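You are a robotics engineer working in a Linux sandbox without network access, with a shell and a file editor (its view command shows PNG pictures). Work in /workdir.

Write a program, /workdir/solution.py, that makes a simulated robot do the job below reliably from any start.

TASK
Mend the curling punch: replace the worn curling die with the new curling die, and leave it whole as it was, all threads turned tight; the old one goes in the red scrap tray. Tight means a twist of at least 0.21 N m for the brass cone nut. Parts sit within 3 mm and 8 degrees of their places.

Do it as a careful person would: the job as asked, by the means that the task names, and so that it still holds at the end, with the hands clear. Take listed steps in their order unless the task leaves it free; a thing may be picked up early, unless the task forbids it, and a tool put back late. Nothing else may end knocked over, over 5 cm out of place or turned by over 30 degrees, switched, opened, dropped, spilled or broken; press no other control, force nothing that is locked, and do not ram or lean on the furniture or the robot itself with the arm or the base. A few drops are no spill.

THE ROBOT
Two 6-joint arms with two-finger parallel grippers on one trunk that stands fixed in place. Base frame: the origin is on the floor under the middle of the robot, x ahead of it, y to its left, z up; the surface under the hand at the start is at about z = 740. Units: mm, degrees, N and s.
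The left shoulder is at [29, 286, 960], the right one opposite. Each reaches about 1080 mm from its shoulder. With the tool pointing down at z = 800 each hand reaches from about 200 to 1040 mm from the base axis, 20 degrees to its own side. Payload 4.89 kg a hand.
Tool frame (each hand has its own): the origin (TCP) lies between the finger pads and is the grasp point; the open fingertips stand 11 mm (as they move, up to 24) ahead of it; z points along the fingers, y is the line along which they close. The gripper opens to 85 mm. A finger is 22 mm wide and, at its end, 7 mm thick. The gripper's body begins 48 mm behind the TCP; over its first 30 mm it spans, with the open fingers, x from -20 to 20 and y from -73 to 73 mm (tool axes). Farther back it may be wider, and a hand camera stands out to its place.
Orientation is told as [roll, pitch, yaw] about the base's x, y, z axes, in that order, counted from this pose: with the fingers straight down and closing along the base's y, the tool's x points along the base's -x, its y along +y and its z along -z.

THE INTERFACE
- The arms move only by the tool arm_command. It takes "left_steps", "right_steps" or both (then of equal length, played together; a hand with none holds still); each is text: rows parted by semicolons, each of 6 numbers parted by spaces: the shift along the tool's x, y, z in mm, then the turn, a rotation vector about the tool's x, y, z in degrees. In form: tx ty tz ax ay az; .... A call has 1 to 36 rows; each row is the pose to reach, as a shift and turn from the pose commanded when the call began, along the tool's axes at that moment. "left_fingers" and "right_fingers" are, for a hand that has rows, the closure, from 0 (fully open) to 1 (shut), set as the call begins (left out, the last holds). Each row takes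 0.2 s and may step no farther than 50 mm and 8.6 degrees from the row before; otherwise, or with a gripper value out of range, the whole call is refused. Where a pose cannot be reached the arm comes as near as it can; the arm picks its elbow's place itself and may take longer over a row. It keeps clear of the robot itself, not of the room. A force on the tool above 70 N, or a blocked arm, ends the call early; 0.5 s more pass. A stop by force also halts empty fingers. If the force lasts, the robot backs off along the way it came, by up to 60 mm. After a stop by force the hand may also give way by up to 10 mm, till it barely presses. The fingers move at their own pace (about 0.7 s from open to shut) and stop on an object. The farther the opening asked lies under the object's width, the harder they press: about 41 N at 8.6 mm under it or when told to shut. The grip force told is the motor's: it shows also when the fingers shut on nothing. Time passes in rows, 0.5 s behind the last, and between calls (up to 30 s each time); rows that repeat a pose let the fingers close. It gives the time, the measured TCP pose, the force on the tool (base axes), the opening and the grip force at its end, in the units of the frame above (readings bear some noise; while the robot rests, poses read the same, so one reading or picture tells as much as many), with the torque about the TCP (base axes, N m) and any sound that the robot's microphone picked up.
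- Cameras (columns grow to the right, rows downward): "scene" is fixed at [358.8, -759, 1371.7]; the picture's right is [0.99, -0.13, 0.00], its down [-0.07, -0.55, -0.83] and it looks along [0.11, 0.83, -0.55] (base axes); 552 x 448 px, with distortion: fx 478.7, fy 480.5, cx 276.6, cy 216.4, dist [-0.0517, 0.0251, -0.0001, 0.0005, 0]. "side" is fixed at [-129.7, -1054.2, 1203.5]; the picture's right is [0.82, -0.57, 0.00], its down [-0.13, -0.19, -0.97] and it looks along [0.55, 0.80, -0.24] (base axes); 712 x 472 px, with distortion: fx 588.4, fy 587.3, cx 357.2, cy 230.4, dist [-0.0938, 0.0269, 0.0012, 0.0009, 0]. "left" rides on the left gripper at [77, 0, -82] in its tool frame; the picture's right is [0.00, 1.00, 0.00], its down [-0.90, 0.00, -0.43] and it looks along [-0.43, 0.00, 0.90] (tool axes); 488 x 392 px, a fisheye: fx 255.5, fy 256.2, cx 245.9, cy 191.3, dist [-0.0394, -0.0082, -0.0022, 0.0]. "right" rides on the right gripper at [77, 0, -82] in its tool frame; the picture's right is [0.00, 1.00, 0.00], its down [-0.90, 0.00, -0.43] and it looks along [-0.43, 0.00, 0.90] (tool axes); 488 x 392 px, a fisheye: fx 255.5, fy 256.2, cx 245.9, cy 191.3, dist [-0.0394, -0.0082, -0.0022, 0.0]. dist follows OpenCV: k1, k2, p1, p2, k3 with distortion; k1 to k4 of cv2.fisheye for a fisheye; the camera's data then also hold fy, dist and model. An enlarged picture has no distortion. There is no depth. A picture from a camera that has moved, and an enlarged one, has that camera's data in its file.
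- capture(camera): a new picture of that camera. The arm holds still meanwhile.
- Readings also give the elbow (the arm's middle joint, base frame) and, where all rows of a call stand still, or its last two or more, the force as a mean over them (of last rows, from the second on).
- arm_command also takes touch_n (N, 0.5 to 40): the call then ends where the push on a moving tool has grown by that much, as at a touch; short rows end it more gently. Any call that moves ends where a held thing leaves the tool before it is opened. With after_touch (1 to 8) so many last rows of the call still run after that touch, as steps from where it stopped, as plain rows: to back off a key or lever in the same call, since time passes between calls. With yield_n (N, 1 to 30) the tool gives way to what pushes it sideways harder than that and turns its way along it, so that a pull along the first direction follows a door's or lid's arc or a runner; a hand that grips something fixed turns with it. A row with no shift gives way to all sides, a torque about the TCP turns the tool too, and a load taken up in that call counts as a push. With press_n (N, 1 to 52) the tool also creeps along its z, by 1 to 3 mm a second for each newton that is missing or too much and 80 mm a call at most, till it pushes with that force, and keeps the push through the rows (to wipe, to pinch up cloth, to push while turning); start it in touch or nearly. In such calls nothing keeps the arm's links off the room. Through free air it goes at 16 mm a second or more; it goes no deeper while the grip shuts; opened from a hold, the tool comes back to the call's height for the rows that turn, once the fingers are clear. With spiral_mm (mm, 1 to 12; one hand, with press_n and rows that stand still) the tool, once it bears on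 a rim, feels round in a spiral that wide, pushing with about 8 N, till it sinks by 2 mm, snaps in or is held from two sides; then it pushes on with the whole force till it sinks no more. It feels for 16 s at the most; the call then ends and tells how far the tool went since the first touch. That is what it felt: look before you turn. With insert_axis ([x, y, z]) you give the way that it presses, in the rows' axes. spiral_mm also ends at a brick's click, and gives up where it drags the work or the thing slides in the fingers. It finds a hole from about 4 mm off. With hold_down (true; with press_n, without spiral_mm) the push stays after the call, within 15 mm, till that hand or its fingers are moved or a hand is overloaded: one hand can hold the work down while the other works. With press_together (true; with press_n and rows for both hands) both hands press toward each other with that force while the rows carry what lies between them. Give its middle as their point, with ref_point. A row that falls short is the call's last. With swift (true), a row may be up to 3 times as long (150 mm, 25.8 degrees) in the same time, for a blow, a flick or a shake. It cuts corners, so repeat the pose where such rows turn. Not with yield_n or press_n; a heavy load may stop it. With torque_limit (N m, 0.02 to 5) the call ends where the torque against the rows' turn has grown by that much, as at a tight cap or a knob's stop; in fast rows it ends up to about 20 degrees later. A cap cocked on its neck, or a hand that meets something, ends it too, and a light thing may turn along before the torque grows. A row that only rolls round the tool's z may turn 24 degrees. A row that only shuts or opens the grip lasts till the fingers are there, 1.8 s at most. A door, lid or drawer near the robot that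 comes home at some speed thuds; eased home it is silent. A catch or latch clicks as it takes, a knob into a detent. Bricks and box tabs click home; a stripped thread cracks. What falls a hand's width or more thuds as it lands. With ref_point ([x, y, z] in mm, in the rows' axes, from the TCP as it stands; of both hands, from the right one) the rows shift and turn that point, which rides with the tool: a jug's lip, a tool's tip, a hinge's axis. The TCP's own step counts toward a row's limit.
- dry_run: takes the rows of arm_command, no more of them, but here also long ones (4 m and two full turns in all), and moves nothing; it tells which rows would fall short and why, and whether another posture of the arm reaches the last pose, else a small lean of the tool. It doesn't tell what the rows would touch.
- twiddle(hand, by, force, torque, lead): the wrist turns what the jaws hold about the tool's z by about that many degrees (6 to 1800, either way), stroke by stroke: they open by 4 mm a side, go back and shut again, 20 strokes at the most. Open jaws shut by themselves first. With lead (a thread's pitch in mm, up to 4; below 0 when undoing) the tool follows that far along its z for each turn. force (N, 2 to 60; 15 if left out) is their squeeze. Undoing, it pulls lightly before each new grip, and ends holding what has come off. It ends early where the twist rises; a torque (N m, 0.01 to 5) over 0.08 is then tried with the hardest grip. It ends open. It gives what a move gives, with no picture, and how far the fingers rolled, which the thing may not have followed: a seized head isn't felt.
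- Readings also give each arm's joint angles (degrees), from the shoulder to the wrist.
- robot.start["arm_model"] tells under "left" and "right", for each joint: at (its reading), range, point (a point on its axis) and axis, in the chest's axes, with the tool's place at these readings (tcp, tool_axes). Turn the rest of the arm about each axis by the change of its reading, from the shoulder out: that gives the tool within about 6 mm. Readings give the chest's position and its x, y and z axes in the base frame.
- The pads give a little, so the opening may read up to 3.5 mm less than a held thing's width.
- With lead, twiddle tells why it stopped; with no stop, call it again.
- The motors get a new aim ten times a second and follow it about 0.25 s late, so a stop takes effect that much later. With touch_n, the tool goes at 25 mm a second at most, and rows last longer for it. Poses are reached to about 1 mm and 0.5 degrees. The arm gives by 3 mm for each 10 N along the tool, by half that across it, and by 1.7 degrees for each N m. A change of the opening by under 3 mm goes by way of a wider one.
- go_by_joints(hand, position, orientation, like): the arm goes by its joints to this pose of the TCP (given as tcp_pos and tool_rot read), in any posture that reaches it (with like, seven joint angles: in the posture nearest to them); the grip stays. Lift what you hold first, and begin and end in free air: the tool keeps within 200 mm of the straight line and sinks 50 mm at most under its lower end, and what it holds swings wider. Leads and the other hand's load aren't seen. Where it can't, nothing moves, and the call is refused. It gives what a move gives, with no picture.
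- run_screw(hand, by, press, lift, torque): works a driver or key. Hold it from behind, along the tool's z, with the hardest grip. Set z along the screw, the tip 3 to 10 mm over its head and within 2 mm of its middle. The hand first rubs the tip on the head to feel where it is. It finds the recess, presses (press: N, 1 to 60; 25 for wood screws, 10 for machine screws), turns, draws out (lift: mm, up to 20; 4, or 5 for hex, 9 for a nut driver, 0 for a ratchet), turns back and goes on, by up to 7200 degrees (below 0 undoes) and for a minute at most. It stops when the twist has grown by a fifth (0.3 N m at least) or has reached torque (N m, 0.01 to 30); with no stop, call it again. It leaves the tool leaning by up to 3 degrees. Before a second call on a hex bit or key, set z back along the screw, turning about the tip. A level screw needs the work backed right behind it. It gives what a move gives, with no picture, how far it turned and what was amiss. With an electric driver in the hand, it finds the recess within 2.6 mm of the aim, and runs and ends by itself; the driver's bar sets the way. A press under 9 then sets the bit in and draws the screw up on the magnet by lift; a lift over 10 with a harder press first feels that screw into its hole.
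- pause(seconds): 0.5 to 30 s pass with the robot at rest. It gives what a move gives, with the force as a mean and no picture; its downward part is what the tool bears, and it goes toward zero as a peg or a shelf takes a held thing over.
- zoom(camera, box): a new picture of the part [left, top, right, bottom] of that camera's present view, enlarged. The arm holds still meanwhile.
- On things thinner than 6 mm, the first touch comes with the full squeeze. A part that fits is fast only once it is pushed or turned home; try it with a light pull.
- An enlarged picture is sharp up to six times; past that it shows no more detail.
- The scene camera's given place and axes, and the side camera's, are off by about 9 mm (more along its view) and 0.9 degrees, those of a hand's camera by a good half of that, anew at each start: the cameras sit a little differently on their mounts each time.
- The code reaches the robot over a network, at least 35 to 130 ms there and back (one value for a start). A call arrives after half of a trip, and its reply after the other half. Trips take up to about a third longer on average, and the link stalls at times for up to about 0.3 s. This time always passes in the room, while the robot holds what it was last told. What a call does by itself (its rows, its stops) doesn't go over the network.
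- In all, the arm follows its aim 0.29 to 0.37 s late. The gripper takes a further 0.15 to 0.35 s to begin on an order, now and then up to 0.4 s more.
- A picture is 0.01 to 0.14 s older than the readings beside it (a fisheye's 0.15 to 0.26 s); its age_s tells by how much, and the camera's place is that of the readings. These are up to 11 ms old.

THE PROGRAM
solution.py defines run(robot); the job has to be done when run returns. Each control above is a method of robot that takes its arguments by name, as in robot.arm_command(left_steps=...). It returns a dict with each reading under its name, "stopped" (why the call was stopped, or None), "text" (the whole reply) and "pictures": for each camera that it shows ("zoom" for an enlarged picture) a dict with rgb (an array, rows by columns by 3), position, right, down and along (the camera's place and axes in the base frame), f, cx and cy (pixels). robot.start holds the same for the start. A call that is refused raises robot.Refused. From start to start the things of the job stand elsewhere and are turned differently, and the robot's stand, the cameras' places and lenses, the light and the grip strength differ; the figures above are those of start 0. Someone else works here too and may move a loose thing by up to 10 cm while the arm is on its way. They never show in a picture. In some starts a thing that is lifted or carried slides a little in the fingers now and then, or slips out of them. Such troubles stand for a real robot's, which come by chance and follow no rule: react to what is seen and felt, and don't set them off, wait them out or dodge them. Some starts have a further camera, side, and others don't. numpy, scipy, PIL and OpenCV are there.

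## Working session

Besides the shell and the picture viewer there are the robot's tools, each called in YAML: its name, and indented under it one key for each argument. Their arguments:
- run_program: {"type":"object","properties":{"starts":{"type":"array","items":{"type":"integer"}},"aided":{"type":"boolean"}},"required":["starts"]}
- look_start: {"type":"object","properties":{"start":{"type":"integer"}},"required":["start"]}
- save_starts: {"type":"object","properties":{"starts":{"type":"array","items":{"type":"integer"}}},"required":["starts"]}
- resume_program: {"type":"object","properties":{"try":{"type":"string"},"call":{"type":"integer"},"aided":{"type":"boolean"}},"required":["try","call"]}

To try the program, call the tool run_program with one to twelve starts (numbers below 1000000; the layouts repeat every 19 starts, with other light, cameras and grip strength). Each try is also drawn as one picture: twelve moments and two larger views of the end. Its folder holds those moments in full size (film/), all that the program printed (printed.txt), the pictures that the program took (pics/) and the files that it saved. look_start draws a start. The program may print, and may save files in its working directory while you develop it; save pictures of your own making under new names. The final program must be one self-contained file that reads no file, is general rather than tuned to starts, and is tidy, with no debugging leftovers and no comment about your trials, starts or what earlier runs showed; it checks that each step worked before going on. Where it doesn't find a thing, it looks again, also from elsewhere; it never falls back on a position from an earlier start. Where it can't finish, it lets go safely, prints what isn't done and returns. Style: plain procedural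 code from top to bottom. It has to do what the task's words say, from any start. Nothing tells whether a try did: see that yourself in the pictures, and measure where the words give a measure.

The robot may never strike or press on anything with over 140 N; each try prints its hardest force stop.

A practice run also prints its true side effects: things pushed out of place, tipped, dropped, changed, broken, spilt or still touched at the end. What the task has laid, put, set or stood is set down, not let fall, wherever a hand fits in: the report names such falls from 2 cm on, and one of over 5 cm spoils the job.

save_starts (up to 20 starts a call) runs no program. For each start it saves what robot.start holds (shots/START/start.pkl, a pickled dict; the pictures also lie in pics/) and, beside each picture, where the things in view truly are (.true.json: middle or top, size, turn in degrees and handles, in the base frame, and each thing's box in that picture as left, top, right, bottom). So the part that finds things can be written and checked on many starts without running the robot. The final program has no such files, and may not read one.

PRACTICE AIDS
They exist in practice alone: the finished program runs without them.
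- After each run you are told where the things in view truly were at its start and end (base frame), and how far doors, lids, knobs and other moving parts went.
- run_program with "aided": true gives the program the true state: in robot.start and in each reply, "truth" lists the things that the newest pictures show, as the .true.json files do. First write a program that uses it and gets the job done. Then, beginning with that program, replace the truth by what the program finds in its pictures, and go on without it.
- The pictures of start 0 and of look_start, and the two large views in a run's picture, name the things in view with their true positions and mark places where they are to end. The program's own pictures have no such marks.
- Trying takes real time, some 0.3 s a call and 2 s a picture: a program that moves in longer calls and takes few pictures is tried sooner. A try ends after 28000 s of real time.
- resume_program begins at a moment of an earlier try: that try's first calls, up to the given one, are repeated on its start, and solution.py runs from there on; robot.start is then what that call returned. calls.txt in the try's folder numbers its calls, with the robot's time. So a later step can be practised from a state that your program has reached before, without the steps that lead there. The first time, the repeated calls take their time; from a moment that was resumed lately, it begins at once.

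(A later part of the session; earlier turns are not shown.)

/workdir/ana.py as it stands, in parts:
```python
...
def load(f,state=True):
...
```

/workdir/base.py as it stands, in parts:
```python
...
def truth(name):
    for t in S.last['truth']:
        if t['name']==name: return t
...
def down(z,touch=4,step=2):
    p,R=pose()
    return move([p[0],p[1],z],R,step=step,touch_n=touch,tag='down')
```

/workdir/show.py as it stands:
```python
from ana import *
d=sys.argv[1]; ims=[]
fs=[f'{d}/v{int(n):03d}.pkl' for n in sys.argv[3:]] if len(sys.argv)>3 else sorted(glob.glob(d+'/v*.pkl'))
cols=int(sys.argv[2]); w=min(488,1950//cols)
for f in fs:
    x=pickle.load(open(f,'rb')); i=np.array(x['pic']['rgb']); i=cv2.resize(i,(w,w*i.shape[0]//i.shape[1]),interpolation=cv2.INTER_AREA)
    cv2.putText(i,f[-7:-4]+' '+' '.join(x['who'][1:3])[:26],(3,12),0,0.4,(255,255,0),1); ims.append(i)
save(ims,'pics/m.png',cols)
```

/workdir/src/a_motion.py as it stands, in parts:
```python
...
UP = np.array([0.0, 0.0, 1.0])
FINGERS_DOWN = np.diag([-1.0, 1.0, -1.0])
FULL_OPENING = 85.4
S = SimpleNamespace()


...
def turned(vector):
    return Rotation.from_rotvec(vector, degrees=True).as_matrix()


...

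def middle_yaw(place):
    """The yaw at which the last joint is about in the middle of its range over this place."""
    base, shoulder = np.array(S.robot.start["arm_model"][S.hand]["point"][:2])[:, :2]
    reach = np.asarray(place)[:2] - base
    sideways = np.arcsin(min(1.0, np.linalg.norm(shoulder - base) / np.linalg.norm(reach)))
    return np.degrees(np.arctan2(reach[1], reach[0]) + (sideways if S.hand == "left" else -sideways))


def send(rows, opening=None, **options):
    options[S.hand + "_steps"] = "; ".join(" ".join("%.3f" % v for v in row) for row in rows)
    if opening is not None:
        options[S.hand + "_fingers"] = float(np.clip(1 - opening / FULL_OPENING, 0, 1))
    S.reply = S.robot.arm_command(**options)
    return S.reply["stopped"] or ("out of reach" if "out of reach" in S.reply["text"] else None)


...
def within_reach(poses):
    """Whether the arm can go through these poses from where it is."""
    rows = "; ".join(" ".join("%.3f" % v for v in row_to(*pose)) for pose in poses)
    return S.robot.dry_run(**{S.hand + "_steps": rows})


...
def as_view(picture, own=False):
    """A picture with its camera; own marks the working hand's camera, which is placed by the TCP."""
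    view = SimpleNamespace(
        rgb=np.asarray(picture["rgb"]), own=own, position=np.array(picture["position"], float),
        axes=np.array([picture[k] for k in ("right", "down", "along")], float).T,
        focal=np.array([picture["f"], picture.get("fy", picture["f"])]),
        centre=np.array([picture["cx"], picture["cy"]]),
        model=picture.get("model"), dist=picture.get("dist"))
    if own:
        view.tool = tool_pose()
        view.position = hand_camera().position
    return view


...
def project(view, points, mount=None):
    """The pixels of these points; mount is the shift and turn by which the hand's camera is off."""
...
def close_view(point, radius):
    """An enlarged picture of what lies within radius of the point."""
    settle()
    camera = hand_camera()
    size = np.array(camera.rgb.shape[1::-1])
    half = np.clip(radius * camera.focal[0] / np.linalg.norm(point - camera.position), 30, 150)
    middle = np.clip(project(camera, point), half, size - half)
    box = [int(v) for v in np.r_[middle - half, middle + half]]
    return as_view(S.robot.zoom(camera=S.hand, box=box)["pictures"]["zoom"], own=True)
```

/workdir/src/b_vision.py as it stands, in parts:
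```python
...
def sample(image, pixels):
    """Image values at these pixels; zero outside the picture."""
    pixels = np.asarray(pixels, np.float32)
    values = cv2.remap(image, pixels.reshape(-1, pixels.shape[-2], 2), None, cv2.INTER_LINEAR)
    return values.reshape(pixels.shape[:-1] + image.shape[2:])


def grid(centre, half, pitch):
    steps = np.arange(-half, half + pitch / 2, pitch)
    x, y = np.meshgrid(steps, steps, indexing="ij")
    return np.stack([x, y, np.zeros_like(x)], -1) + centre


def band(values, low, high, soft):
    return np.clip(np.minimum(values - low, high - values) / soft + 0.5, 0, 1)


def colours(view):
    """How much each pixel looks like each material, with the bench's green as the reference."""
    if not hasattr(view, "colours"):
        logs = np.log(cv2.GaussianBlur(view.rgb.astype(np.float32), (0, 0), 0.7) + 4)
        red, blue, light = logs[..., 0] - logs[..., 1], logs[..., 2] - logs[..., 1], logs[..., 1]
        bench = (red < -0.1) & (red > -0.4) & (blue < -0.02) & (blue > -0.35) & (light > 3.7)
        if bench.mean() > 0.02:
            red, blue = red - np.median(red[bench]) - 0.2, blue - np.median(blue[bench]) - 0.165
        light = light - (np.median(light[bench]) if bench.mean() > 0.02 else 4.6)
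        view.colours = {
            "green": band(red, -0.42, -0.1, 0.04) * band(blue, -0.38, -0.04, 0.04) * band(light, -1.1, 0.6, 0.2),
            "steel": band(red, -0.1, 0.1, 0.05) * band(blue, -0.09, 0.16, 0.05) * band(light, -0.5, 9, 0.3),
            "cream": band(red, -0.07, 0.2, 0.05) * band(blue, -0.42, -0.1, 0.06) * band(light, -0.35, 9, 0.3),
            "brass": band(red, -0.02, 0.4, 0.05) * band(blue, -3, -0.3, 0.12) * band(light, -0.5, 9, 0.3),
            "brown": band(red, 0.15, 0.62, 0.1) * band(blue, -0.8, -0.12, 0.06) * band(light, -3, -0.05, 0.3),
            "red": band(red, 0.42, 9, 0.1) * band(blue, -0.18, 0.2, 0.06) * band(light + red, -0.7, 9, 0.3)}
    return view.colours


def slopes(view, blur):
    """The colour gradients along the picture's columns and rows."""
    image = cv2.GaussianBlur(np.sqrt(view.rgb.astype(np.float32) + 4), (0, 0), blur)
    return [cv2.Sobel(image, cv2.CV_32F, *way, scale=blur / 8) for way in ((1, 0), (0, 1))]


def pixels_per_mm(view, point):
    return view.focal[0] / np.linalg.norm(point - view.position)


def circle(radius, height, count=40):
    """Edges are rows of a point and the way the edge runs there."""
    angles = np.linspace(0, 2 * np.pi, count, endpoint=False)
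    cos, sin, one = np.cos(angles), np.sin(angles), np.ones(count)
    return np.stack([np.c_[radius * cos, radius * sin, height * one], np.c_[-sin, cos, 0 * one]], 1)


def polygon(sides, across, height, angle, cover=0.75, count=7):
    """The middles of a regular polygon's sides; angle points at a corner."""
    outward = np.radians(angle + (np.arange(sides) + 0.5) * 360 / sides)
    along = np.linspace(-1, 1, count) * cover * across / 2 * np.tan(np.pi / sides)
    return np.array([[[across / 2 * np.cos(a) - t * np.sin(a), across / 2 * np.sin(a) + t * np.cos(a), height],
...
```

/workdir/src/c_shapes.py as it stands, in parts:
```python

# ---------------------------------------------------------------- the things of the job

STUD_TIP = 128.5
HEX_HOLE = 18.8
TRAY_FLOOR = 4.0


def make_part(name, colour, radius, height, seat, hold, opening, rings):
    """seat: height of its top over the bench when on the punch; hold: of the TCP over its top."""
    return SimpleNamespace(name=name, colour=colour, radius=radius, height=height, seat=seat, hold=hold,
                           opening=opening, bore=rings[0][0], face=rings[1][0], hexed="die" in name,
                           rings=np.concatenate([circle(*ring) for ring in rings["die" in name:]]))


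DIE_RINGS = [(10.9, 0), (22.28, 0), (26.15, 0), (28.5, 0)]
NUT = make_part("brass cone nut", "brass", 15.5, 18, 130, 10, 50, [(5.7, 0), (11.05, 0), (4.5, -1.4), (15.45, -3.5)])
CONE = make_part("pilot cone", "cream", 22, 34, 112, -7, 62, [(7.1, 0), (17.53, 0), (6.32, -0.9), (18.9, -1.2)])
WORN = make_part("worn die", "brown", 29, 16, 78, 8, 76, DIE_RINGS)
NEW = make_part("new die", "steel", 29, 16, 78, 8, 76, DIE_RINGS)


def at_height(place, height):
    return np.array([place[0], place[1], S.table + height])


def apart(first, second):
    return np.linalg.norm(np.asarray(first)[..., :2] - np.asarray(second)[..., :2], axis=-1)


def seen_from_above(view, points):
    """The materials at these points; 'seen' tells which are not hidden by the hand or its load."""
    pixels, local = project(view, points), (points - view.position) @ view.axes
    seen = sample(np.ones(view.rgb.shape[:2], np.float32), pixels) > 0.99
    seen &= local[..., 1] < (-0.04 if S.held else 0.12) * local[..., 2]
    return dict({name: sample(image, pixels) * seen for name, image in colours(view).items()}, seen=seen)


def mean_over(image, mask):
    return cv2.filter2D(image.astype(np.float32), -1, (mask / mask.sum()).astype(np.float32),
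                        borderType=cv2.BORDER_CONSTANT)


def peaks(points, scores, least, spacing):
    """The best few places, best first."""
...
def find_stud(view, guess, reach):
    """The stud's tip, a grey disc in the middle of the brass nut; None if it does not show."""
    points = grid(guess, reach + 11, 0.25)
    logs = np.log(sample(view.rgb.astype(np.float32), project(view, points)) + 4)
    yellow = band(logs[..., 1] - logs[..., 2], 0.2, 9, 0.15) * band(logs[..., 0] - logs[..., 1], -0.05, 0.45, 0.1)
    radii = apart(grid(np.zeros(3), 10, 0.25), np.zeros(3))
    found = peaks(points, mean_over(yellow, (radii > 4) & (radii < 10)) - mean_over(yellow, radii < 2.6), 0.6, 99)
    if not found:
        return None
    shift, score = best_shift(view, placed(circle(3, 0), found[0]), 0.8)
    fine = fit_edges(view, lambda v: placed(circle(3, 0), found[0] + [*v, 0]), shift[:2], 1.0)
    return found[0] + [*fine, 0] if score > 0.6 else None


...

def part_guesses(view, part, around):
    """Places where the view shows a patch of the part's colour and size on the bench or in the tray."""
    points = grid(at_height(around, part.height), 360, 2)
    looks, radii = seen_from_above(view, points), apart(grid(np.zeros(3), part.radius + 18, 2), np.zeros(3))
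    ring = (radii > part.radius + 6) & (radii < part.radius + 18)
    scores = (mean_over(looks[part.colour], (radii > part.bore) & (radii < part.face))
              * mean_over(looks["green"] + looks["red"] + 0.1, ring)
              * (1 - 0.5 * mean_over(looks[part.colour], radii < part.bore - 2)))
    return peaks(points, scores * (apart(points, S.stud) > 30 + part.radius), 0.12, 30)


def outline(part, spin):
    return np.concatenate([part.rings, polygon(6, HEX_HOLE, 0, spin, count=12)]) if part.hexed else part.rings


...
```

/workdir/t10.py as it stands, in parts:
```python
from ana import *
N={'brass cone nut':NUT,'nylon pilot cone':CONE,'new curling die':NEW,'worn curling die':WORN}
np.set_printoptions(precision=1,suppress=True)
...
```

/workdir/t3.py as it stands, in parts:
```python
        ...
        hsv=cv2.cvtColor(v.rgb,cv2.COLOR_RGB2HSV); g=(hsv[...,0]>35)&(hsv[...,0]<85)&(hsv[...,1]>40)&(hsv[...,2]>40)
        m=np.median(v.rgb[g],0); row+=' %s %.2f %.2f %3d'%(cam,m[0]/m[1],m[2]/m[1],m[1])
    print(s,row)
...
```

```bash
cd /workdir && for d in runs/015_start* runs/013_start*; do echo -n "$d: "; grep -o "new c [0-9-]* [0-9-]* 748" $d/log.txt | uniq | tr '\n' '|'; grep -o "red s [0-9-]* [0-9-]*" $d/log.txt | uniq | tr '\n' '|';  grep -o "nylon [0-9-]* [0-9-]* 757" $d/log.txt | uniq | tr '\n' '|'; grep -o "brass [0-9-]* [0-9-]* 749" $d/log.txt | uniq | tr '\n' '|'; echo; done; ls runs/015_start23 | tr '\n' ' '; python3 show.py runs/015_start23 4 33 102 105 129; python3 - <<'E'
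import pickle,numpy as np
np.set_printoptions(precision=1,suppress=True)
for n in (0,4,9):
  st=pickle.load(open('/workdir/shots/%d/start.pkl'%n,'rb'))
  m=st['arm_model']['left']; print({k:np.array(m[k]).round(1).tolist() for k in m if k in('point','tcp')}, st['chest position'])
E
```

```text
runs/015_start19: new c 467 134 748|red s 397 -187|nylon 553 -206 757|brass 483 28 749|
runs/015_start20: new c 413 49 748|red s 383 -218|nylon 261 -137 757|brass 300 18 749|
runs/015_start21: new c 313 177 748|red s 418 -40|nylon 294 -21 757|nylon 264 92 757|brass 421 174 749|
runs/015_start22: new c 432 70 748|red s 438 -169|nylon 306 -59 757|brass 317 45 749|
runs/015_start23: new c 872 95 748|red s 626 -151|brass 718 94 749|brass 795 19 749|
runs/015_start24: new c 532 269 748|red s 468 -25|nylon 322 193 757|brass 425 230 749|
runs/015_start25: new c 459 305 748|red s 351 2|nylon 273 194 757|brass 375 230 749|
runs/015_start26: new c 331 179 748|red s 352 -114|nylon 269 86 757|brass 427 127 749|
runs/015_start27: new c 415 214 748|new c 414 215 748|red s 504 -63|nylon 526 164 757|brass 350 -48 749|
runs/015_start28: new c 631 40 748|red s 512 166|nylon 419 -24 757|brass 518 -60 749|
runs/015_start29: new c 352 67 748|new c 351 76 748|red s 374 -198|nylon 261 -102 757|brass 453 18 749|
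runs/015_start30: new c 527 197 748|red s 502 -11|nylon 361 54 757|brass 410 222 749|
runs/013_start0: new c 467 134 748|red s 397 -187|brass 462 29 749|
runs/013_start1: new c 413 49 748|red s 383 -218|nylon 258 -102 757|brass 297 19 749|
runs/013_start2: new c 313 177 748|red s 418 -40|nylon 279 -32 757|brass 425 175 749|
runs/013_start3: new c 432 70 748|red s 438 -169|nylon 306 -61 757|brass 316 44 749|
calls.txt film film.png log.txt pics printed.txt solution.py start.pkl v006.pkl v009.pkl v012.pkl v015.pkl v018.pkl v021.pkl v024.pkl v027.pkl v030.pkl v033.pkl v094.pkl v095.pkl v102.pkl v105.pkl v108.pkl v111.pkl v114.pkl v121.pkl v122.pkl v129.pkl {'point': [[60.0, 420.0, 0.0], [28.7, 285.6, 0.0], [28.7, 285.6, 0.0], [84.0, 407.2, 424.2], [464.8, 318.7, 395.5], [436.0, 195.0, 395.5], [533.4, 172.3, 295.5]], 'tcp': [533.4, 172.3, 153.5]} [-0.0, -0.1, 960.0]
{'point': [[60.0, 420.0, 0.0], [35.1, 284.3, 0.0], [35.1, 284.3, 0.0], [164.9, 393.7, 411.1], [549.4, 323.2, 381.4], [526.5, 198.3, 381.4], [625.0, 180.3, 281.5]], 'tcp': [625.1, 180.3, 139.5]} [-0.0, 0.0, 960.0]
{'point': [[60.0, 420.0, 0.0], [88.0, 284.9, 0.0], [88.0, 284.9, 0.0], [-7.9, 398.8, 419.1], [375.7, 478.2, 435.9], [401.4, 353.8, 435.9], [499.3, 374.1, 335.9]], 'tcp': [499.3, 374.1, 193.9]} [-0.3, -0.1, 960.0]
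```

View /workdir/pics/m.png

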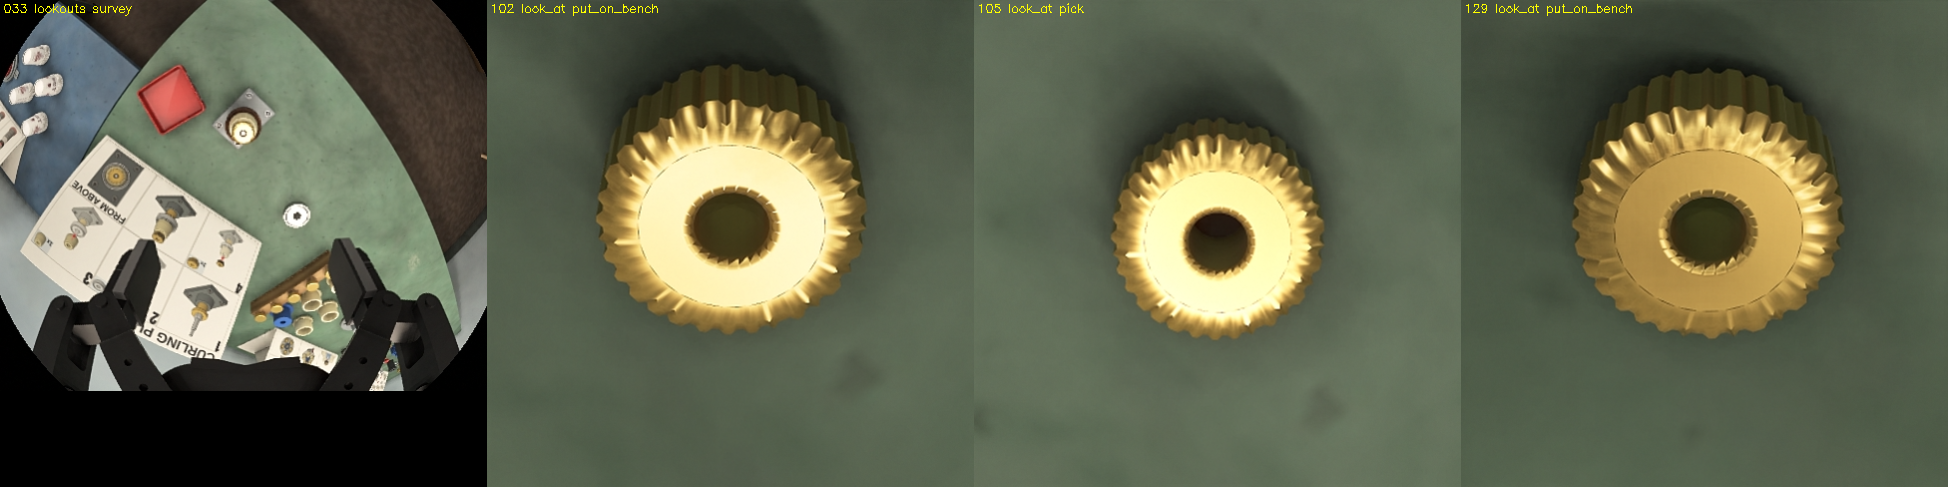

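```bash
cd /workdir && mkdir -p old && cp -r src old/src_ctx3a && python3 - <<'E'
p='src/a_motion.py'; s=open(p).read()
s=s.replace('''FULL_OPENING = 85.4
''','''FULL_OPENING = 85.4
ARM, WRIST_UP, WRIST_BACK, WRIST_ASIDE = 808.0, 242.0, 100.0, 127.0
''')
old=s[s.index('def middle_yaw'):s.index('def send(')]
new='''def from_arm_base(place):
    return np.asarray(place)[..., :2] - np.array(S.robot.start["arm_model"][S.hand]["point"][0])[:2]


def arm_side():
    return 1 if S.hand == "left" else -1


def middle_yaw(place):
    """The yaw at which the last joint is about in the middle of its range over this place."""
    x, y = from_arm_base(place)
    return np.degrees(np.arctan2(y, x) + arm_side() * np.arcsin(min(1.0, WRIST_ASIDE / np.hypot(x, y))))


def ceiling(place):
    """How high over the bench the hand reaches at this place, with its fingers down."""
    out = np.sqrt(np.maximum((from_arm_base(place) ** 2).sum(-1) - WRIST_ASIDE ** 2, 0)) - WRIST_BACK
    return S.robot.start["chest position"][2] - S.table - WRIST_UP + np.sqrt(np.maximum(ARM ** 2 - out ** 2, 0))


'''
s=s.replace(old,new)
s=s.replace('''    return S.robot.dry_run(**{S.hand + "_steps": rows})''','''    return "every row is in reach" in S.robot.dry_run(**{S.hand + "_steps": rows})["text"]''')
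s=s.replace('''    return as_view(S.robot.zoom(camera=S.hand, box=box)["pictures"]["zoom"], own=True)''','''    view = as_view(S.robot.zoom(camera=S.hand, box=box)["pictures"]["zoom"], own=True)
    view.scale = view.focal[0] / np.linalg.norm(point - view.position)
    return view''')
s=s.replace('''model=picture.get("model"), dist=picture.get("dist"))''','''model=picture.get("model"), dist=picture.get("dist"), known={})''')
open(p,'w').write(s)
E
sed -n 1,20p runs/014_start2/log.txt | head -0; grep -h " dry " runs/014_start2/log.txt | cut -c1-420 | sed -n '1p;3p;6p'; grep -E "screw_nut_home" runs/015_start20/log.txt | grep -E "roll<screw" | tail -6 | cut -c1-330
```

```text
#150 dry within_reach {'stopped': None, 'text': 'left hand would fall short: row 3, 4, 5, 6 (row 3: joint 6 at its end (1 is at the shoulder); short by 2.0 mm and 3.0 degrees; no clear posture reaches the last pose from here; it does with the tool turned by [9.0, 0.0, 12.0] degrees about the base axes)', 'left hand would fall short': 'row 3, 4, 5, 6 (row 3: joint 6 at its end (1 is at the shoulder); short by 2.0 mm a
#152 dry within_reach {'stopped': None, 'text': 'left hand would fall short: row 3, 4, 5, 6 (row 3: joint 6 at its end (1 is at the shoulder); short by 2.0 mm and 93.0 degrees; another posture of the arm reaches the last pose)', 'left hand would fall short': 'row 3, 4, 5, 6 (row 3: joint 6 at its end (1 is at the shoulder); short by 2.0 mm and 93.0 degrees; another posture of the arm reaches the last pose)'}
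#155 dry within_reach {'stopped': None, 'text': 'every row is in reach', 'every row is in reach': ''}
#261 roll<screw_nut_home<fit_nut t=461.1 p=[384.8, -90.1, 882.6] r=[0.1, -0.1, -122.3] F=[-1.8, -3.0, 3.9] T=[-0.15, 0.02, 0.05] w=31.0 g=37.2 
#266 roll<screw_nut_home<fit_nut t=473.7 p=[385.2, -89.7, 881.6] r=[0.0, -0.1, -122.1] F=[-1.4, -3.3, 3.8] T=[-0.05, 0.0, 0.04] w=30.9 g=37.0 
#271 roll<screw_nut_home<fit_nut t=484.0 p=[385.0, -89.8, 881.7] r=[0.0, 0.1, 103.6] F=[-0.2, -0.1, 0.2] T=[0.05, -0.01, -0.15] w=30.6 g=36.2 stopped in row 6 (right hand): the torque grew by the amount asked
#280 roll<screw_nut_home<fit_nut t=502.0 p=[385.0, -89.9, 879.1] r=[0.0, 0.2, 43.7] F=[-0.3, -0.2, 0.9] T=[0.14, 0.13, -0.18] w=30.5 g=37.4 stopped in row 15 (right hand): the torque grew by the amount asked
#285 roll<screw_nut_home<fit_nut t=509.5 p=[385.1, -89.8, 879.1] r=[0.0, 0.2, 63.8] F=[0.7, 0.3, 0.6] T=[0.06, 0.15, -0.1] w=30.5 g=36.8 stopped in row 3 (right hand): the torque grew by the amount asked
#290 roll<screw_nut_home<fit_nut t=516.1 p=[385.1, -89.7, 879.2] r=[0.0, 0.2, 62.1] F=[-1.8, -0.8, 1.7] T=[0.07, 0.15, -0.04] w=31.0 g=36.8 stopped in row 4 (right hand): the torque grew by the amount asked
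```

```bash
cd /workdir && python3 - <<'E'
p='src/b_vision.py'; s=open(p).read()
head=s[:s.index('def colours(view)')]
rest='''def colours(view):
    """How much each pixel looks like each material, with the bench's green as the reference."""
    if "colours" not in view.known:
        image = cv2.GaussianBlur(view.rgb.astype(np.float32), (0, 0), 0.7)
        logs, glare = np.log(image + 4), band(image[..., :2].min(-1), 240, 999, 10)
        red, blue, light = logs[..., 0] - logs[..., 1], logs[..., 2] - logs[..., 1], logs[..., 1]
        bench = (red < -0.1) & (red > -0.4) & (blue < -0.02) & (blue > -0.35) & (light > 3.7)
        if bench.mean() > 0.02:
            red, blue = red - np.median(red[bench]) - 0.2, blue - np.median(blue[bench]) - 0.165
        light = light - (np.median(light[bench]) if bench.mean() > 0.02 else 4.6)
        found = {
            "green": band(red, -0.42, -0.1, 0.04) * band(blue, -0.38, -0.04, 0.04) * band(light, -1.1, 0.6, 0.2),
            "steel": band(red, -0.1, 0.1, 0.05) * band(blue, -0.09, 0.16, 0.05) * band(light, -0.5, 9, 0.3),
            "cream": band(red, -0.07, 0.2, 0.05) * band(blue, -0.42, -0.1, 0.06) * band(light, -0.35, 9, 0.3),
            "brass": band(red, -0.02, 0.4, 0.05) * band(blue, -3, -0.3, 0.12) * band(light, -0.5, 9, 0.3),
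            "brown": band(red, 0.15, 0.62, 0.1) * band(blue, -0.8, -0.12, 0.06) * band(light, -3, -0.05, 0.3),
            "red": band(red, 0.42, 9, 0.1) * band(blue, -0.18, 0.2, 0.06) * band(light + red, -0.7, 9, 0.3)}
        for name in ("steel", "cream", "brass"):
            found[name] = np.maximum(found[name], 0.7 * glare)
        view.known["colours"] = found
    return view.known["colours"]


def slopes(view, blur):
    """The colour gradients along a close view's columns and rows, blurred over so many mm."""
    if ("slopes", blur) not in view.known:
        sigma = max(blur * view.scale, 0.8)
        image = cv2.GaussianBlur(np.sqrt(view.rgb.astype(np.float32) + 4), (0, 0), sigma)
        view.known["slopes", blur] = [cv2.Sobel(image, cv2.CV_32F, *way, scale=sigma / 8) for way in ((1, 0), (0, 1))]
    return view.known["slopes", blur]


def edge_field(view, blur):
    """Each pixel's edge direction as a doubled angle, of length near 1 on a clear edge."""
    if ("field", blur) not in view.known:
        across, down = slopes(view, blur)
        xx, yy, xy = (across ** 2).sum(-1), (down ** 2).sum(-1), (across * down).sum(-1)
        view.known["field", blur] = np.dstack([xx - yy, 2 * xy]) / (xx + yy + 0.04)[..., None]
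    return view.known["field", blur]


def circle(radius, height):
    """Edges are rows of a point and the way the edge runs there."""
    angles = np.linspace(0, 2 * np.pi, int(24 + 1.5 * radius), endpoint=False)
    cos, sin = np.cos(angles), np.sin(angles)
    return np.stack([np.c_[radius * cos, radius * sin, height + 0 * cos], np.c_[-sin, cos, 0 * cos]], 1)


def line(start, end, count):
    """The middle stretch of a straight edge."""
    way = np.subtract(end, start)
    return np.array([[start + t * way, way / np.linalg.norm(way)] for t in np.linspace(0.125, 0.875, count)])


def hexagon(across, height):
    """It has a corner on the x axis."""
    corners = [turned(angle * UP) @ [across / np.sqrt(3), 0, height] for angle in range(0, 361, 60)]
    return np.concatenate([line(start, end, 9) for start, end in zip(corners, corners[1:])])


def placed(edges, centre, axes=np.eye(3)):
    return edges @ axes.T + [centre, np.zeros(3)]


def normals(view, edges):
    way = project(view, edges[:, 0] + edges[:, 1]) - project(view, edges[:, 0] - edges[:, 1])
    return way[:, ::-1] * [1, -1] / (np.linalg.norm(way, axis=1, keepdims=True) + 1e-6)


def agreement(view, edges, shifts=np.zeros(3), blur=0.25):
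    """How well the picture's edges run along these edges (up to 1), for each shift of them."""
    normal = normals(view, edges)
    wanted = np.c_[normal[:, 0] ** 2 - normal[:, 1] ** 2, 2 * normal[:, 0] * normal[:, 1]]
    seen = sample(edge_field(view, blur), project(view, edges[:, 0] + np.reshape(shifts, (-1, 1, 3))))
    return np.einsum("spk,pk->s", seen, wanted) / len(edges)


def best_shift(view, edges, shifts, blur):
    scores = agreement(view, edges, shifts, blur)
    return scores.max(), np.reshape(shifts, (-1, 3))[scores.argmax()]


def nearest_edges(view, edges, reach):
    """Where the picture's edges lie beside these: pixels, their normals, and weights per pixel."""
    normal, steps = normals(view, edges), np.linspace(-reach, reach, 41) * view.scale
    pixels = project(view, edges[:, 0])[:, None] + steps[:, None] * normal[:, None]
    across, down = (sample(slope, pixels) for slope in slopes(view, 0.12))
    strength = np.linalg.norm(across * normal[:, None, :1] + down * normal[:, None, 1:], axis=-1)
    peak = strength == ndimage.maximum_filter1d(strength, 3, axis=1)
    peak[:, [0, -1]] = False
    strength = strength * peak * np.exp(-0.7 * (steps / steps[-1]) ** 2)
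    best = strength.max(1)
    return pixels[np.arange(len(edges)), strength.argmax(1)], normal, best / (best + 0.15) / view.scale


def fit_edges(view, edges, middle, axes, spread, frame=np.eye(3), reaches=(0.9, 0.5)):
    """Shift and turn a shape till its edges lie on the picture's; spread: how far it may, along the frame's axes."""
    def pose(change):
        return middle + frame @ change[:3], turned(frame @ change[3:]) @ axes

    change = np.zeros(6)
    for reach in reaches:
        pixels, normal, weight = nearest_edges(view, placed(edges, *pose(change)), reach)

        def misfit(trial):
            off = ((project(view, placed(edges, *pose(trial))[:, 0]) - pixels) * normal).sum(1) * weight / 0.15
            return np.r_[off / np.sqrt(np.sqrt(1 + off ** 2)), trial / spread]

        change = least_squares(misfit, change, max_nfev=15).x
    return pose(change)
'''
open(p,'w').write(head+rest)

p='src/c_shapes.py'; s=open(p).read()
parts='''

# ---------------------------------------------------------------- the things of the job

STUD_TIP = 128.5
PLATE = 10.0
TRAY_FLOOR = 4.0


def make_part(name, colour, side, rings, hexagons, floors, hold, opening):
    """A round part. side (from the bottom up), rings and hexagons are its edges, by size and height over its middle.

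    floors: the heights at which it can rest on the spindle, its seat first; hold: of the TCP over its middle.
    """
    side = np.array(side, float)
    return SimpleNamespace(
        name=name, colour=colour, side=side, radius=side[:, 0].max(), half=side[-1, 1],
        bore=min([radius for radius, _ in rings] + [across / np.sqrt(3) for across, _ in hexagons]),
        circles=np.concatenate([circle(*ring) for ring in [*side, *rings]]),
        flats=np.reshape([hexagon(*hole) for hole in hexagons], (-1, 2, 3)),
        floors=floors, seat=floors[0] + side[-1, 1], hold=hold, opening=opening, pose=None, place=None)


DIE = ([(28.2, -8), (29, -7.2), (29, 7.5), (28.5, 8)], [(22.28, 8), (26.15, 8)], [(18.8, 8), (18.8, -6.4), (22, -8)])
NEW = make_part("new die", "steel", *DIE, floors=(62, 77), hold=14, opening=76)
WORN = make_part("worn die", "brown", *DIE, floors=(62, 77), hold=14, opening=76)
CONE = make_part("pilot cone", "cream", [(21, -17), (22, -16), (18.9, 15.8), (17.53, 17)],
                 [(7.1, 17), (6.32, 16.1), (6.32, -16.1), (7.1, -17)], [], floors=(78, 109), hold=10, opening=62)
NUT = make_part("brass cone nut", "brass", [(11.3, -9), (11.3, -5), (15.45, -2), (15.45, 5.5), (11.05, 9)],
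                [(5.7, 9), (4.5, 7.6), (4.5, -7.6), (5.7, -9)], [], floors=(112, 119), hold=19, opening=50)


'''
mid=s[s.index('def at_height'):s.index('def outline(')]
mid=mid.replace('''    shift, score = best_shift(view, placed(circle(3, 0), found[0]), 0.8)
    fine = fit_edges(view, lambda v: placed(circle(3, 0), found[0] + [*v, 0]), shift[:2], 1.0)
    return found[0] + [*fine, 0] if score > 0.6 else None
''','''    score, shift = best_shift(view, placed(circle(3, 0), found[0]), grid(np.zeros(3), 1.8, 0.2), 0.25)
    if score < 0.6:
        return None
    return fit_edges(view, circle(3, 0), found[0] + shift, np.eye(3), [1, 1, 0.01, 0.01, 0.01, 0.01])[0]
''')
mid=mid[:mid.index('def part_guesses')]+'''def part_guesses(view, part):
    """Places where the view shows a patch of the part's colour and size."""
    points = grid(at_height(S.stud, 2 * part.half), 380, 2)
    looks, radii = seen_from_above(view, points), apart(grid(np.zeros(3), part.radius + 18, 2), np.zeros(3))
    own, ring = looks[part.colour], (radii > part.radius + 6) & (radii < part.radius + 18)
    scores = (mean_over(own, (radii > part.bore) & (radii < 0.8 * part.radius))
              * mean_over(0.4 + 0.6 * np.maximum(looks["green"], looks["red"]) - 0.4 * own, ring)
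              * (1 - 0.3 * mean_over(own, radii < part.bore - 2)))
    return peaks(points, scores * (apart(points, S.stud) > 15 + part.radius), 0.1, part.radius + 20)


'''
fit='''def outline(part, eye, flats=True):
    """The part's edges that show from this eye, both in the part's own axes."""
    edges = [part.circles, part.flats] if flats else [part.circles]
    longest = np.diff(part.side[:, 1]).argmax()
    (low_radius, low), (high_radius, high) = part.side[longest:longest + 2]
    slope = (high_radius - low_radius) / (high - low)
    grazing = (low_radius + slope * (eye[2] - low)) / max(np.hypot(*eye[:2]), 1)
    for sign in (-1, 1) if abs(grazing) < 1 else ():
        axes = turned(np.degrees(np.arctan2(eye[1], eye[0]) + sign * np.arccos(grazing)) * UP)
        edges.append(line(axes @ [low_radius, 0, low], axes @ [high_radius, 0, high], int((high - low) / 1.5)))
    edges = np.concatenate(edges)
    sight = (eye - edges[:, 0]) / np.linalg.norm(eye)
    x, y, z = np.moveaxis(edges[:, 0] + np.multiply.outer([1, 2, 4, 8, 16], sight), -1, 0)
    outer = np.interp(z, part.side[:, 1], part.side[:, 0], 0, 0) - 0.15
    return edges[~((np.hypot(x, y) > part.bore + 0.15) & (np.hypot(x, y) < outer)).any(0)]


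def rough_pose(view, part, middle, axes, shifts):
    """The part turned like this, at the shift that suits the view best."""
    edges = outline(part, (view.position - middle) @ axes, flats=False)
    match, shift = best_shift(view, placed(edges, middle, axes), shifts, 0.55)
    return SimpleNamespace(middle=middle + shift, axes=axes, match=match)


def fine_pose(view, part, pose, spread, frame=np.eye(3)):
    """Settle a rough pose on the view's edges and find the turn of a die's hole. Of the wrong colour, match is 0."""
    middle, axes = pose.middle, pose.axes
    edges = outline(part, (view.position - middle) @ axes, flats=False)
    middle, axes = fit_edges(view, edges, middle, axes, spread, frame, reaches=(1.3, 0.8))
    if len(part.flats):
        axes = max((axes @ turned(spin * UP) for spin in range(0, 60, 3)), key=lambda trial: agreement(
            view, placed(outline(part, (view.position - middle) @ trial), middle, trial), blur=0.4)[0])
    edges = outline(part, (view.position - middle) @ axes)
    middle, axes = fit_edges(view, edges, middle, axes, spread, frame, reaches=(0.7, 0.5))
    body = placed(circle(0.65 * part.radius, 0.8 * part.half * np.sign((view.position - middle) @ axes[:, 2])), middle, axes)
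    colour = sample(colours(view)[part.colour], project(view, body[:, 0])).mean()
    return SimpleNamespace(middle=middle, axes=axes, match=agreement(view, placed(edges, middle, axes))[0], colour=colour)


def rest_height(part, axis):
    """Of the part's middle over what it rests on."""
    return max(part.side[:, 0] * np.hypot(*axis[:2]) - part.side[:, 1] * axis[2])


def fit_resting(view, part, guess, floors, reach, tilts):
    """The pose that suits the view best, of a part that rests near the guess with its axis at one of these tilts."""
    shifts, poses = grid(np.zeros(3), reach, 1.0), []
    for tilt in tilts:
        count = 1 + int(np.sin(np.radians(tilt)) * (48 if tilt == 90 else 24))
        stances = [turned(360 * k / count * UP) @ turned([0, tilt, 0]) for k in range(count)]
        for floor in floors:
            middle = at_height(guess, floor + rest_height(part, stances[0][:, 2]))
            tries = sorted((rough_pose(view, part, middle, axes, shifts) for axes in stances), key=lambda p: -p.match)
            give = 4 if tilt % 180 else 0.05
            poses += [fine_pose(view, part, pose, [1.5, 1.5, give / 8, give, give, 4]) for pose in tries[:2]]
    return max(poses, key=lambda pose: pose.match)


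def fit_held(view, part, expected):
    """The same for the part in the fingers, in the tool's frame: it may have slid or swung between the pads."""
    place, frame = view.tool
    shifts = (grid(np.zeros(3), 11.2, 0.8)[..., [0, 2, 1]] + 4 * UP) @ frame.T
    tries = [(rough_pose(view, part, place + frame @ expected.middle, frame @ turned([0, tilt, 0]) @ expected.axes,
                         shifts), abs(tilt)) for tilt in range(-21, 22, 3)]
    pose = max(tries, key=lambda t: t[0].match - 0.003 * t[1])[0]
    pose = fine_pose(view, part, pose, [1.5, 0.7, 1.5, 0.3, 3, 3], frame)
    pose.middle, pose.axes = (pose.middle - place) @ frame, frame.T @ pose.axes
    return pose


def map_bench(view):
    """Where the bench is bare, and how high the things on it may be (the leaflet leans back)."""
    points = grid(at_height(S.stud, 0), 380, 4)
    looks = seen_from_above(view, points)
    bare = looks["green"] > 0.3
    pale = (looks["steel"] + looks["cream"] > 0.4) & (apart(points, S.stud) > 66)
    nearest_seen = tuple(ndimage.distance_transform_edt(~looks["seen"], return_indices=True)[1])
    heights = np.where(pale, np.minimum(20 + 2.4 * 4 * ndimage.distance_transform_edt(~bare), 270), 24) * ~bare
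    heights = heights[nearest_seen]
    heights[apart(points, S.stud) < 31] = STUD_TIP + 2
    return SimpleNamespace(points=points, heights=heights, room=4 * ndimage.distance_transform_edt(bare),
                           openness=ndimage.gaussian_filter(bare.astype(float), 70 / 4, mode="constant"))
'''
open(p,'w').write(parts+mid+fit)
E
mv src/d_work.py old/d_work_v1.py
cat > ana.py <<'E'
import pickle,glob,sys,os,re,time
import numpy as np
for f in sorted(glob.glob('/workdir/src/[a-h]_*.py')): exec(compile(open(f).read(),f,'exec'))
np.set_printoptions(precision=2,suppress=True,linewidth=180)
S.mount=np.zeros(6); S.table=740.; S.held=None
N={'brass cone nut':NUT,'nylon pilot cone':CONE,'new curling die':NEW,'worn curling die':WORN}
def log(*a): pass
_st={}
def start_of(f):
    n=int(re.search(r'start(\d+)',f).group(1)); d=os.path.dirname(f)
    p=d+'/start.pkl' if os.path.exists(d+'/start.pkl') else '/workdir/shots/%d/start.pkl'%n
    if p not in _st: _st[p]=pickle.load(open(p,'rb'))
    return _st[p]
def load(f,state=True):
    d=pickle.load(open(f,'rb')); S.robot=SimpleNamespace(start=start_of(f))
    S.reply=d['reply']; S.hand=d['hand']; v=as_view(d['pic'],d.get('camera',d['hand'])==d['hand']); v.truth={t['name']:t for t in d['truth'] or []}; v.who=d['who']; v.mount=d['mount']; v.reply=d['reply']
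    if state and d.get('state'): S.__dict__.update(d['state'])
    v.held=d.get('held'); S.held=next((p for p in N.values() if p.name==v.held),None)
    v.file=f
    return v
def subject(v):
    """the part nearest the picture's middle"""
    best=None
    for name,t in v.truth.items():
        if name in N and 'centre' in t:
            c=np.array(t['centre']); u=np.linalg.norm(project(v,c)-244)
            if v.held: u=0 if N[name].name==v.held else 999
            elif apart(c,S.stud)<10: u=-c[2] if u<400 else 999
            if u<150 and (best is None or u<best[0]): best=(u,N[name],t)
    if best:
        v.scale=v.focal[0]/np.linalg.norm(np.array(best[2]['centre'])-v.position); return best[1:]
    return None,None
def save(ims,out,cols=4):
    ims=[np.clip(i,0,255).astype(np.uint8) for i in ims]; ims=[np.dstack([i]*3) if i.ndim==2 else i for i in ims]
    h=max(i.shape[0] for i in ims); w=max(i.shape[1] for i in ims); rows=(len(ims)+cols-1)//cols
    W=np.zeros((h*rows,w*cols,3),np.uint8)
    for k,i in enumerate(ims): W[h*(k//cols):h*(k//cols)+i.shape[0],w*(k%cols):w*(k%cols)+i.shape[1]]=i
    cv2.imwrite(out,W[...,::-1])
def draw(v,edges,col=(255,0,255),im=None):
    im=v.rgb.copy() if im is None else im
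    for u in project(v,edges[:,0] if edges.ndim==3 else edges): cv2.circle(im,(int(round(u[0])),int(round(u[1]))),1,col,-1)
    return im
def drawpose(v,p,r,text=''):
    im=draw(v,placed(outline(p,(v.position-r.middle)@r.axes),r.middle,r.axes)); cv2.putText(im,text,(3,14),0,0.5,(255,255,0),1); return im
E
cat > t11.py <<'E'
from ana import *
ims=[]
for a in sys.argv[1:]:
    d,ns=a.split(':')
    for n in ns.split(','):
        v=load('runs/%s/v%03d.pkl'%(d,int(n))); p,t=subject(v); t0=time.time()
        if v.held:
            r=fit_held(v,p,SimpleNamespace(middle=np.array([0,0,p.hold]),axes=FINGERS_DOWN if t['tilt']<90 else np.eye(3)))
            print(d,n,p.name,'held',r.middle,np.degrees(r.axes[:2,2]),'%.2f %.2f'%(r.match,r.colour))
            r.middle=v.tool[0]+v.tool[1]@r.middle; r.axes=v.tool[1]@r.axes
        else:
            rs=[fit_resting(v,p,np.array(t['centre'])+[3,-2,0],[0],8,[tl]) for tl in (0,180,90)]
            r=max(rs,key=lambda r:r.match)
            print(d,n,p.name,t['tilt'],r.middle-t['centre'],r.axes[:,2],['%.2f'%x.match for x in rs],'%.2f'%r.colour,'%.1fs'%(time.time()-t0))
        ims.append(drawpose(v,p,r,n))
save(ims,'pics/m.png',4)
E
python3 t11.py 014_start2:95,102,117,124,168,174,192,144,137 013_start0:98,101,109
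```

```text
014_start2 95 brass cone nut held [ 2.04 -0.21 14.36] [ 1.39 -0.21] 0.47 0.97
014_start2 102 brass cone nut 0 [ 0.14 -0.52  0.12] [0. 0. 1.] ['0.43', '0.32', '0.20'] 1.00 1.1s
014_start2 117 pilot cone held [ 1.14 -0.12 11.04] [-0.54 -0.65] 0.66 0.94
014_start2 124 pilot cone 0 [ 0.3  -0.12  0.12] [ 0. -0.  1.] ['0.70', '0.25', '0.25'] 1.00 1.1s
014_start2 168 new die 90 [ 0.15  0.33 -0.36] [0. 1. 0.] ['0.09', '0.05', '0.58'] 0.00 1.4s
014_start2 174 new die 90 [-0.29  0.03 -0.41] [0. 1. 0.] ['0.08', '0.05', '0.65'] 0.06 1.5s
014_start2 192 new die 180 [ 0.1  -0.45  0.12] [-0. -0. -1.] ['0.52', '0.84', '0.14'] 1.00 1.9s
014_start2 144 new die held [ 0.74 -0.13 16.97] [-0.15 -0.33] 0.80 1.00
014_start2 137 new die 0 [ 0.34 -0.1   0.11] [0. 0. 1.] ['0.89', '0.64', '0.16'] 1.00 1.8s
013_start0 98 brass cone nut 180 [0.09 0.12 0.51] [-0. -0. -1.] ['0.59', '0.66', '0.24'] 0.91 1.3s
013_start0 101 brass cone nut 180 [0.19 0.29 0.51] [-0. -0. -1.] ['0.51', '0.65', '0.27'] 0.75 1.2s
013_start0 109 brass cone nut held [ 2.64  0.13 18.71] [2.55 0.12] 0.59 0.99
```

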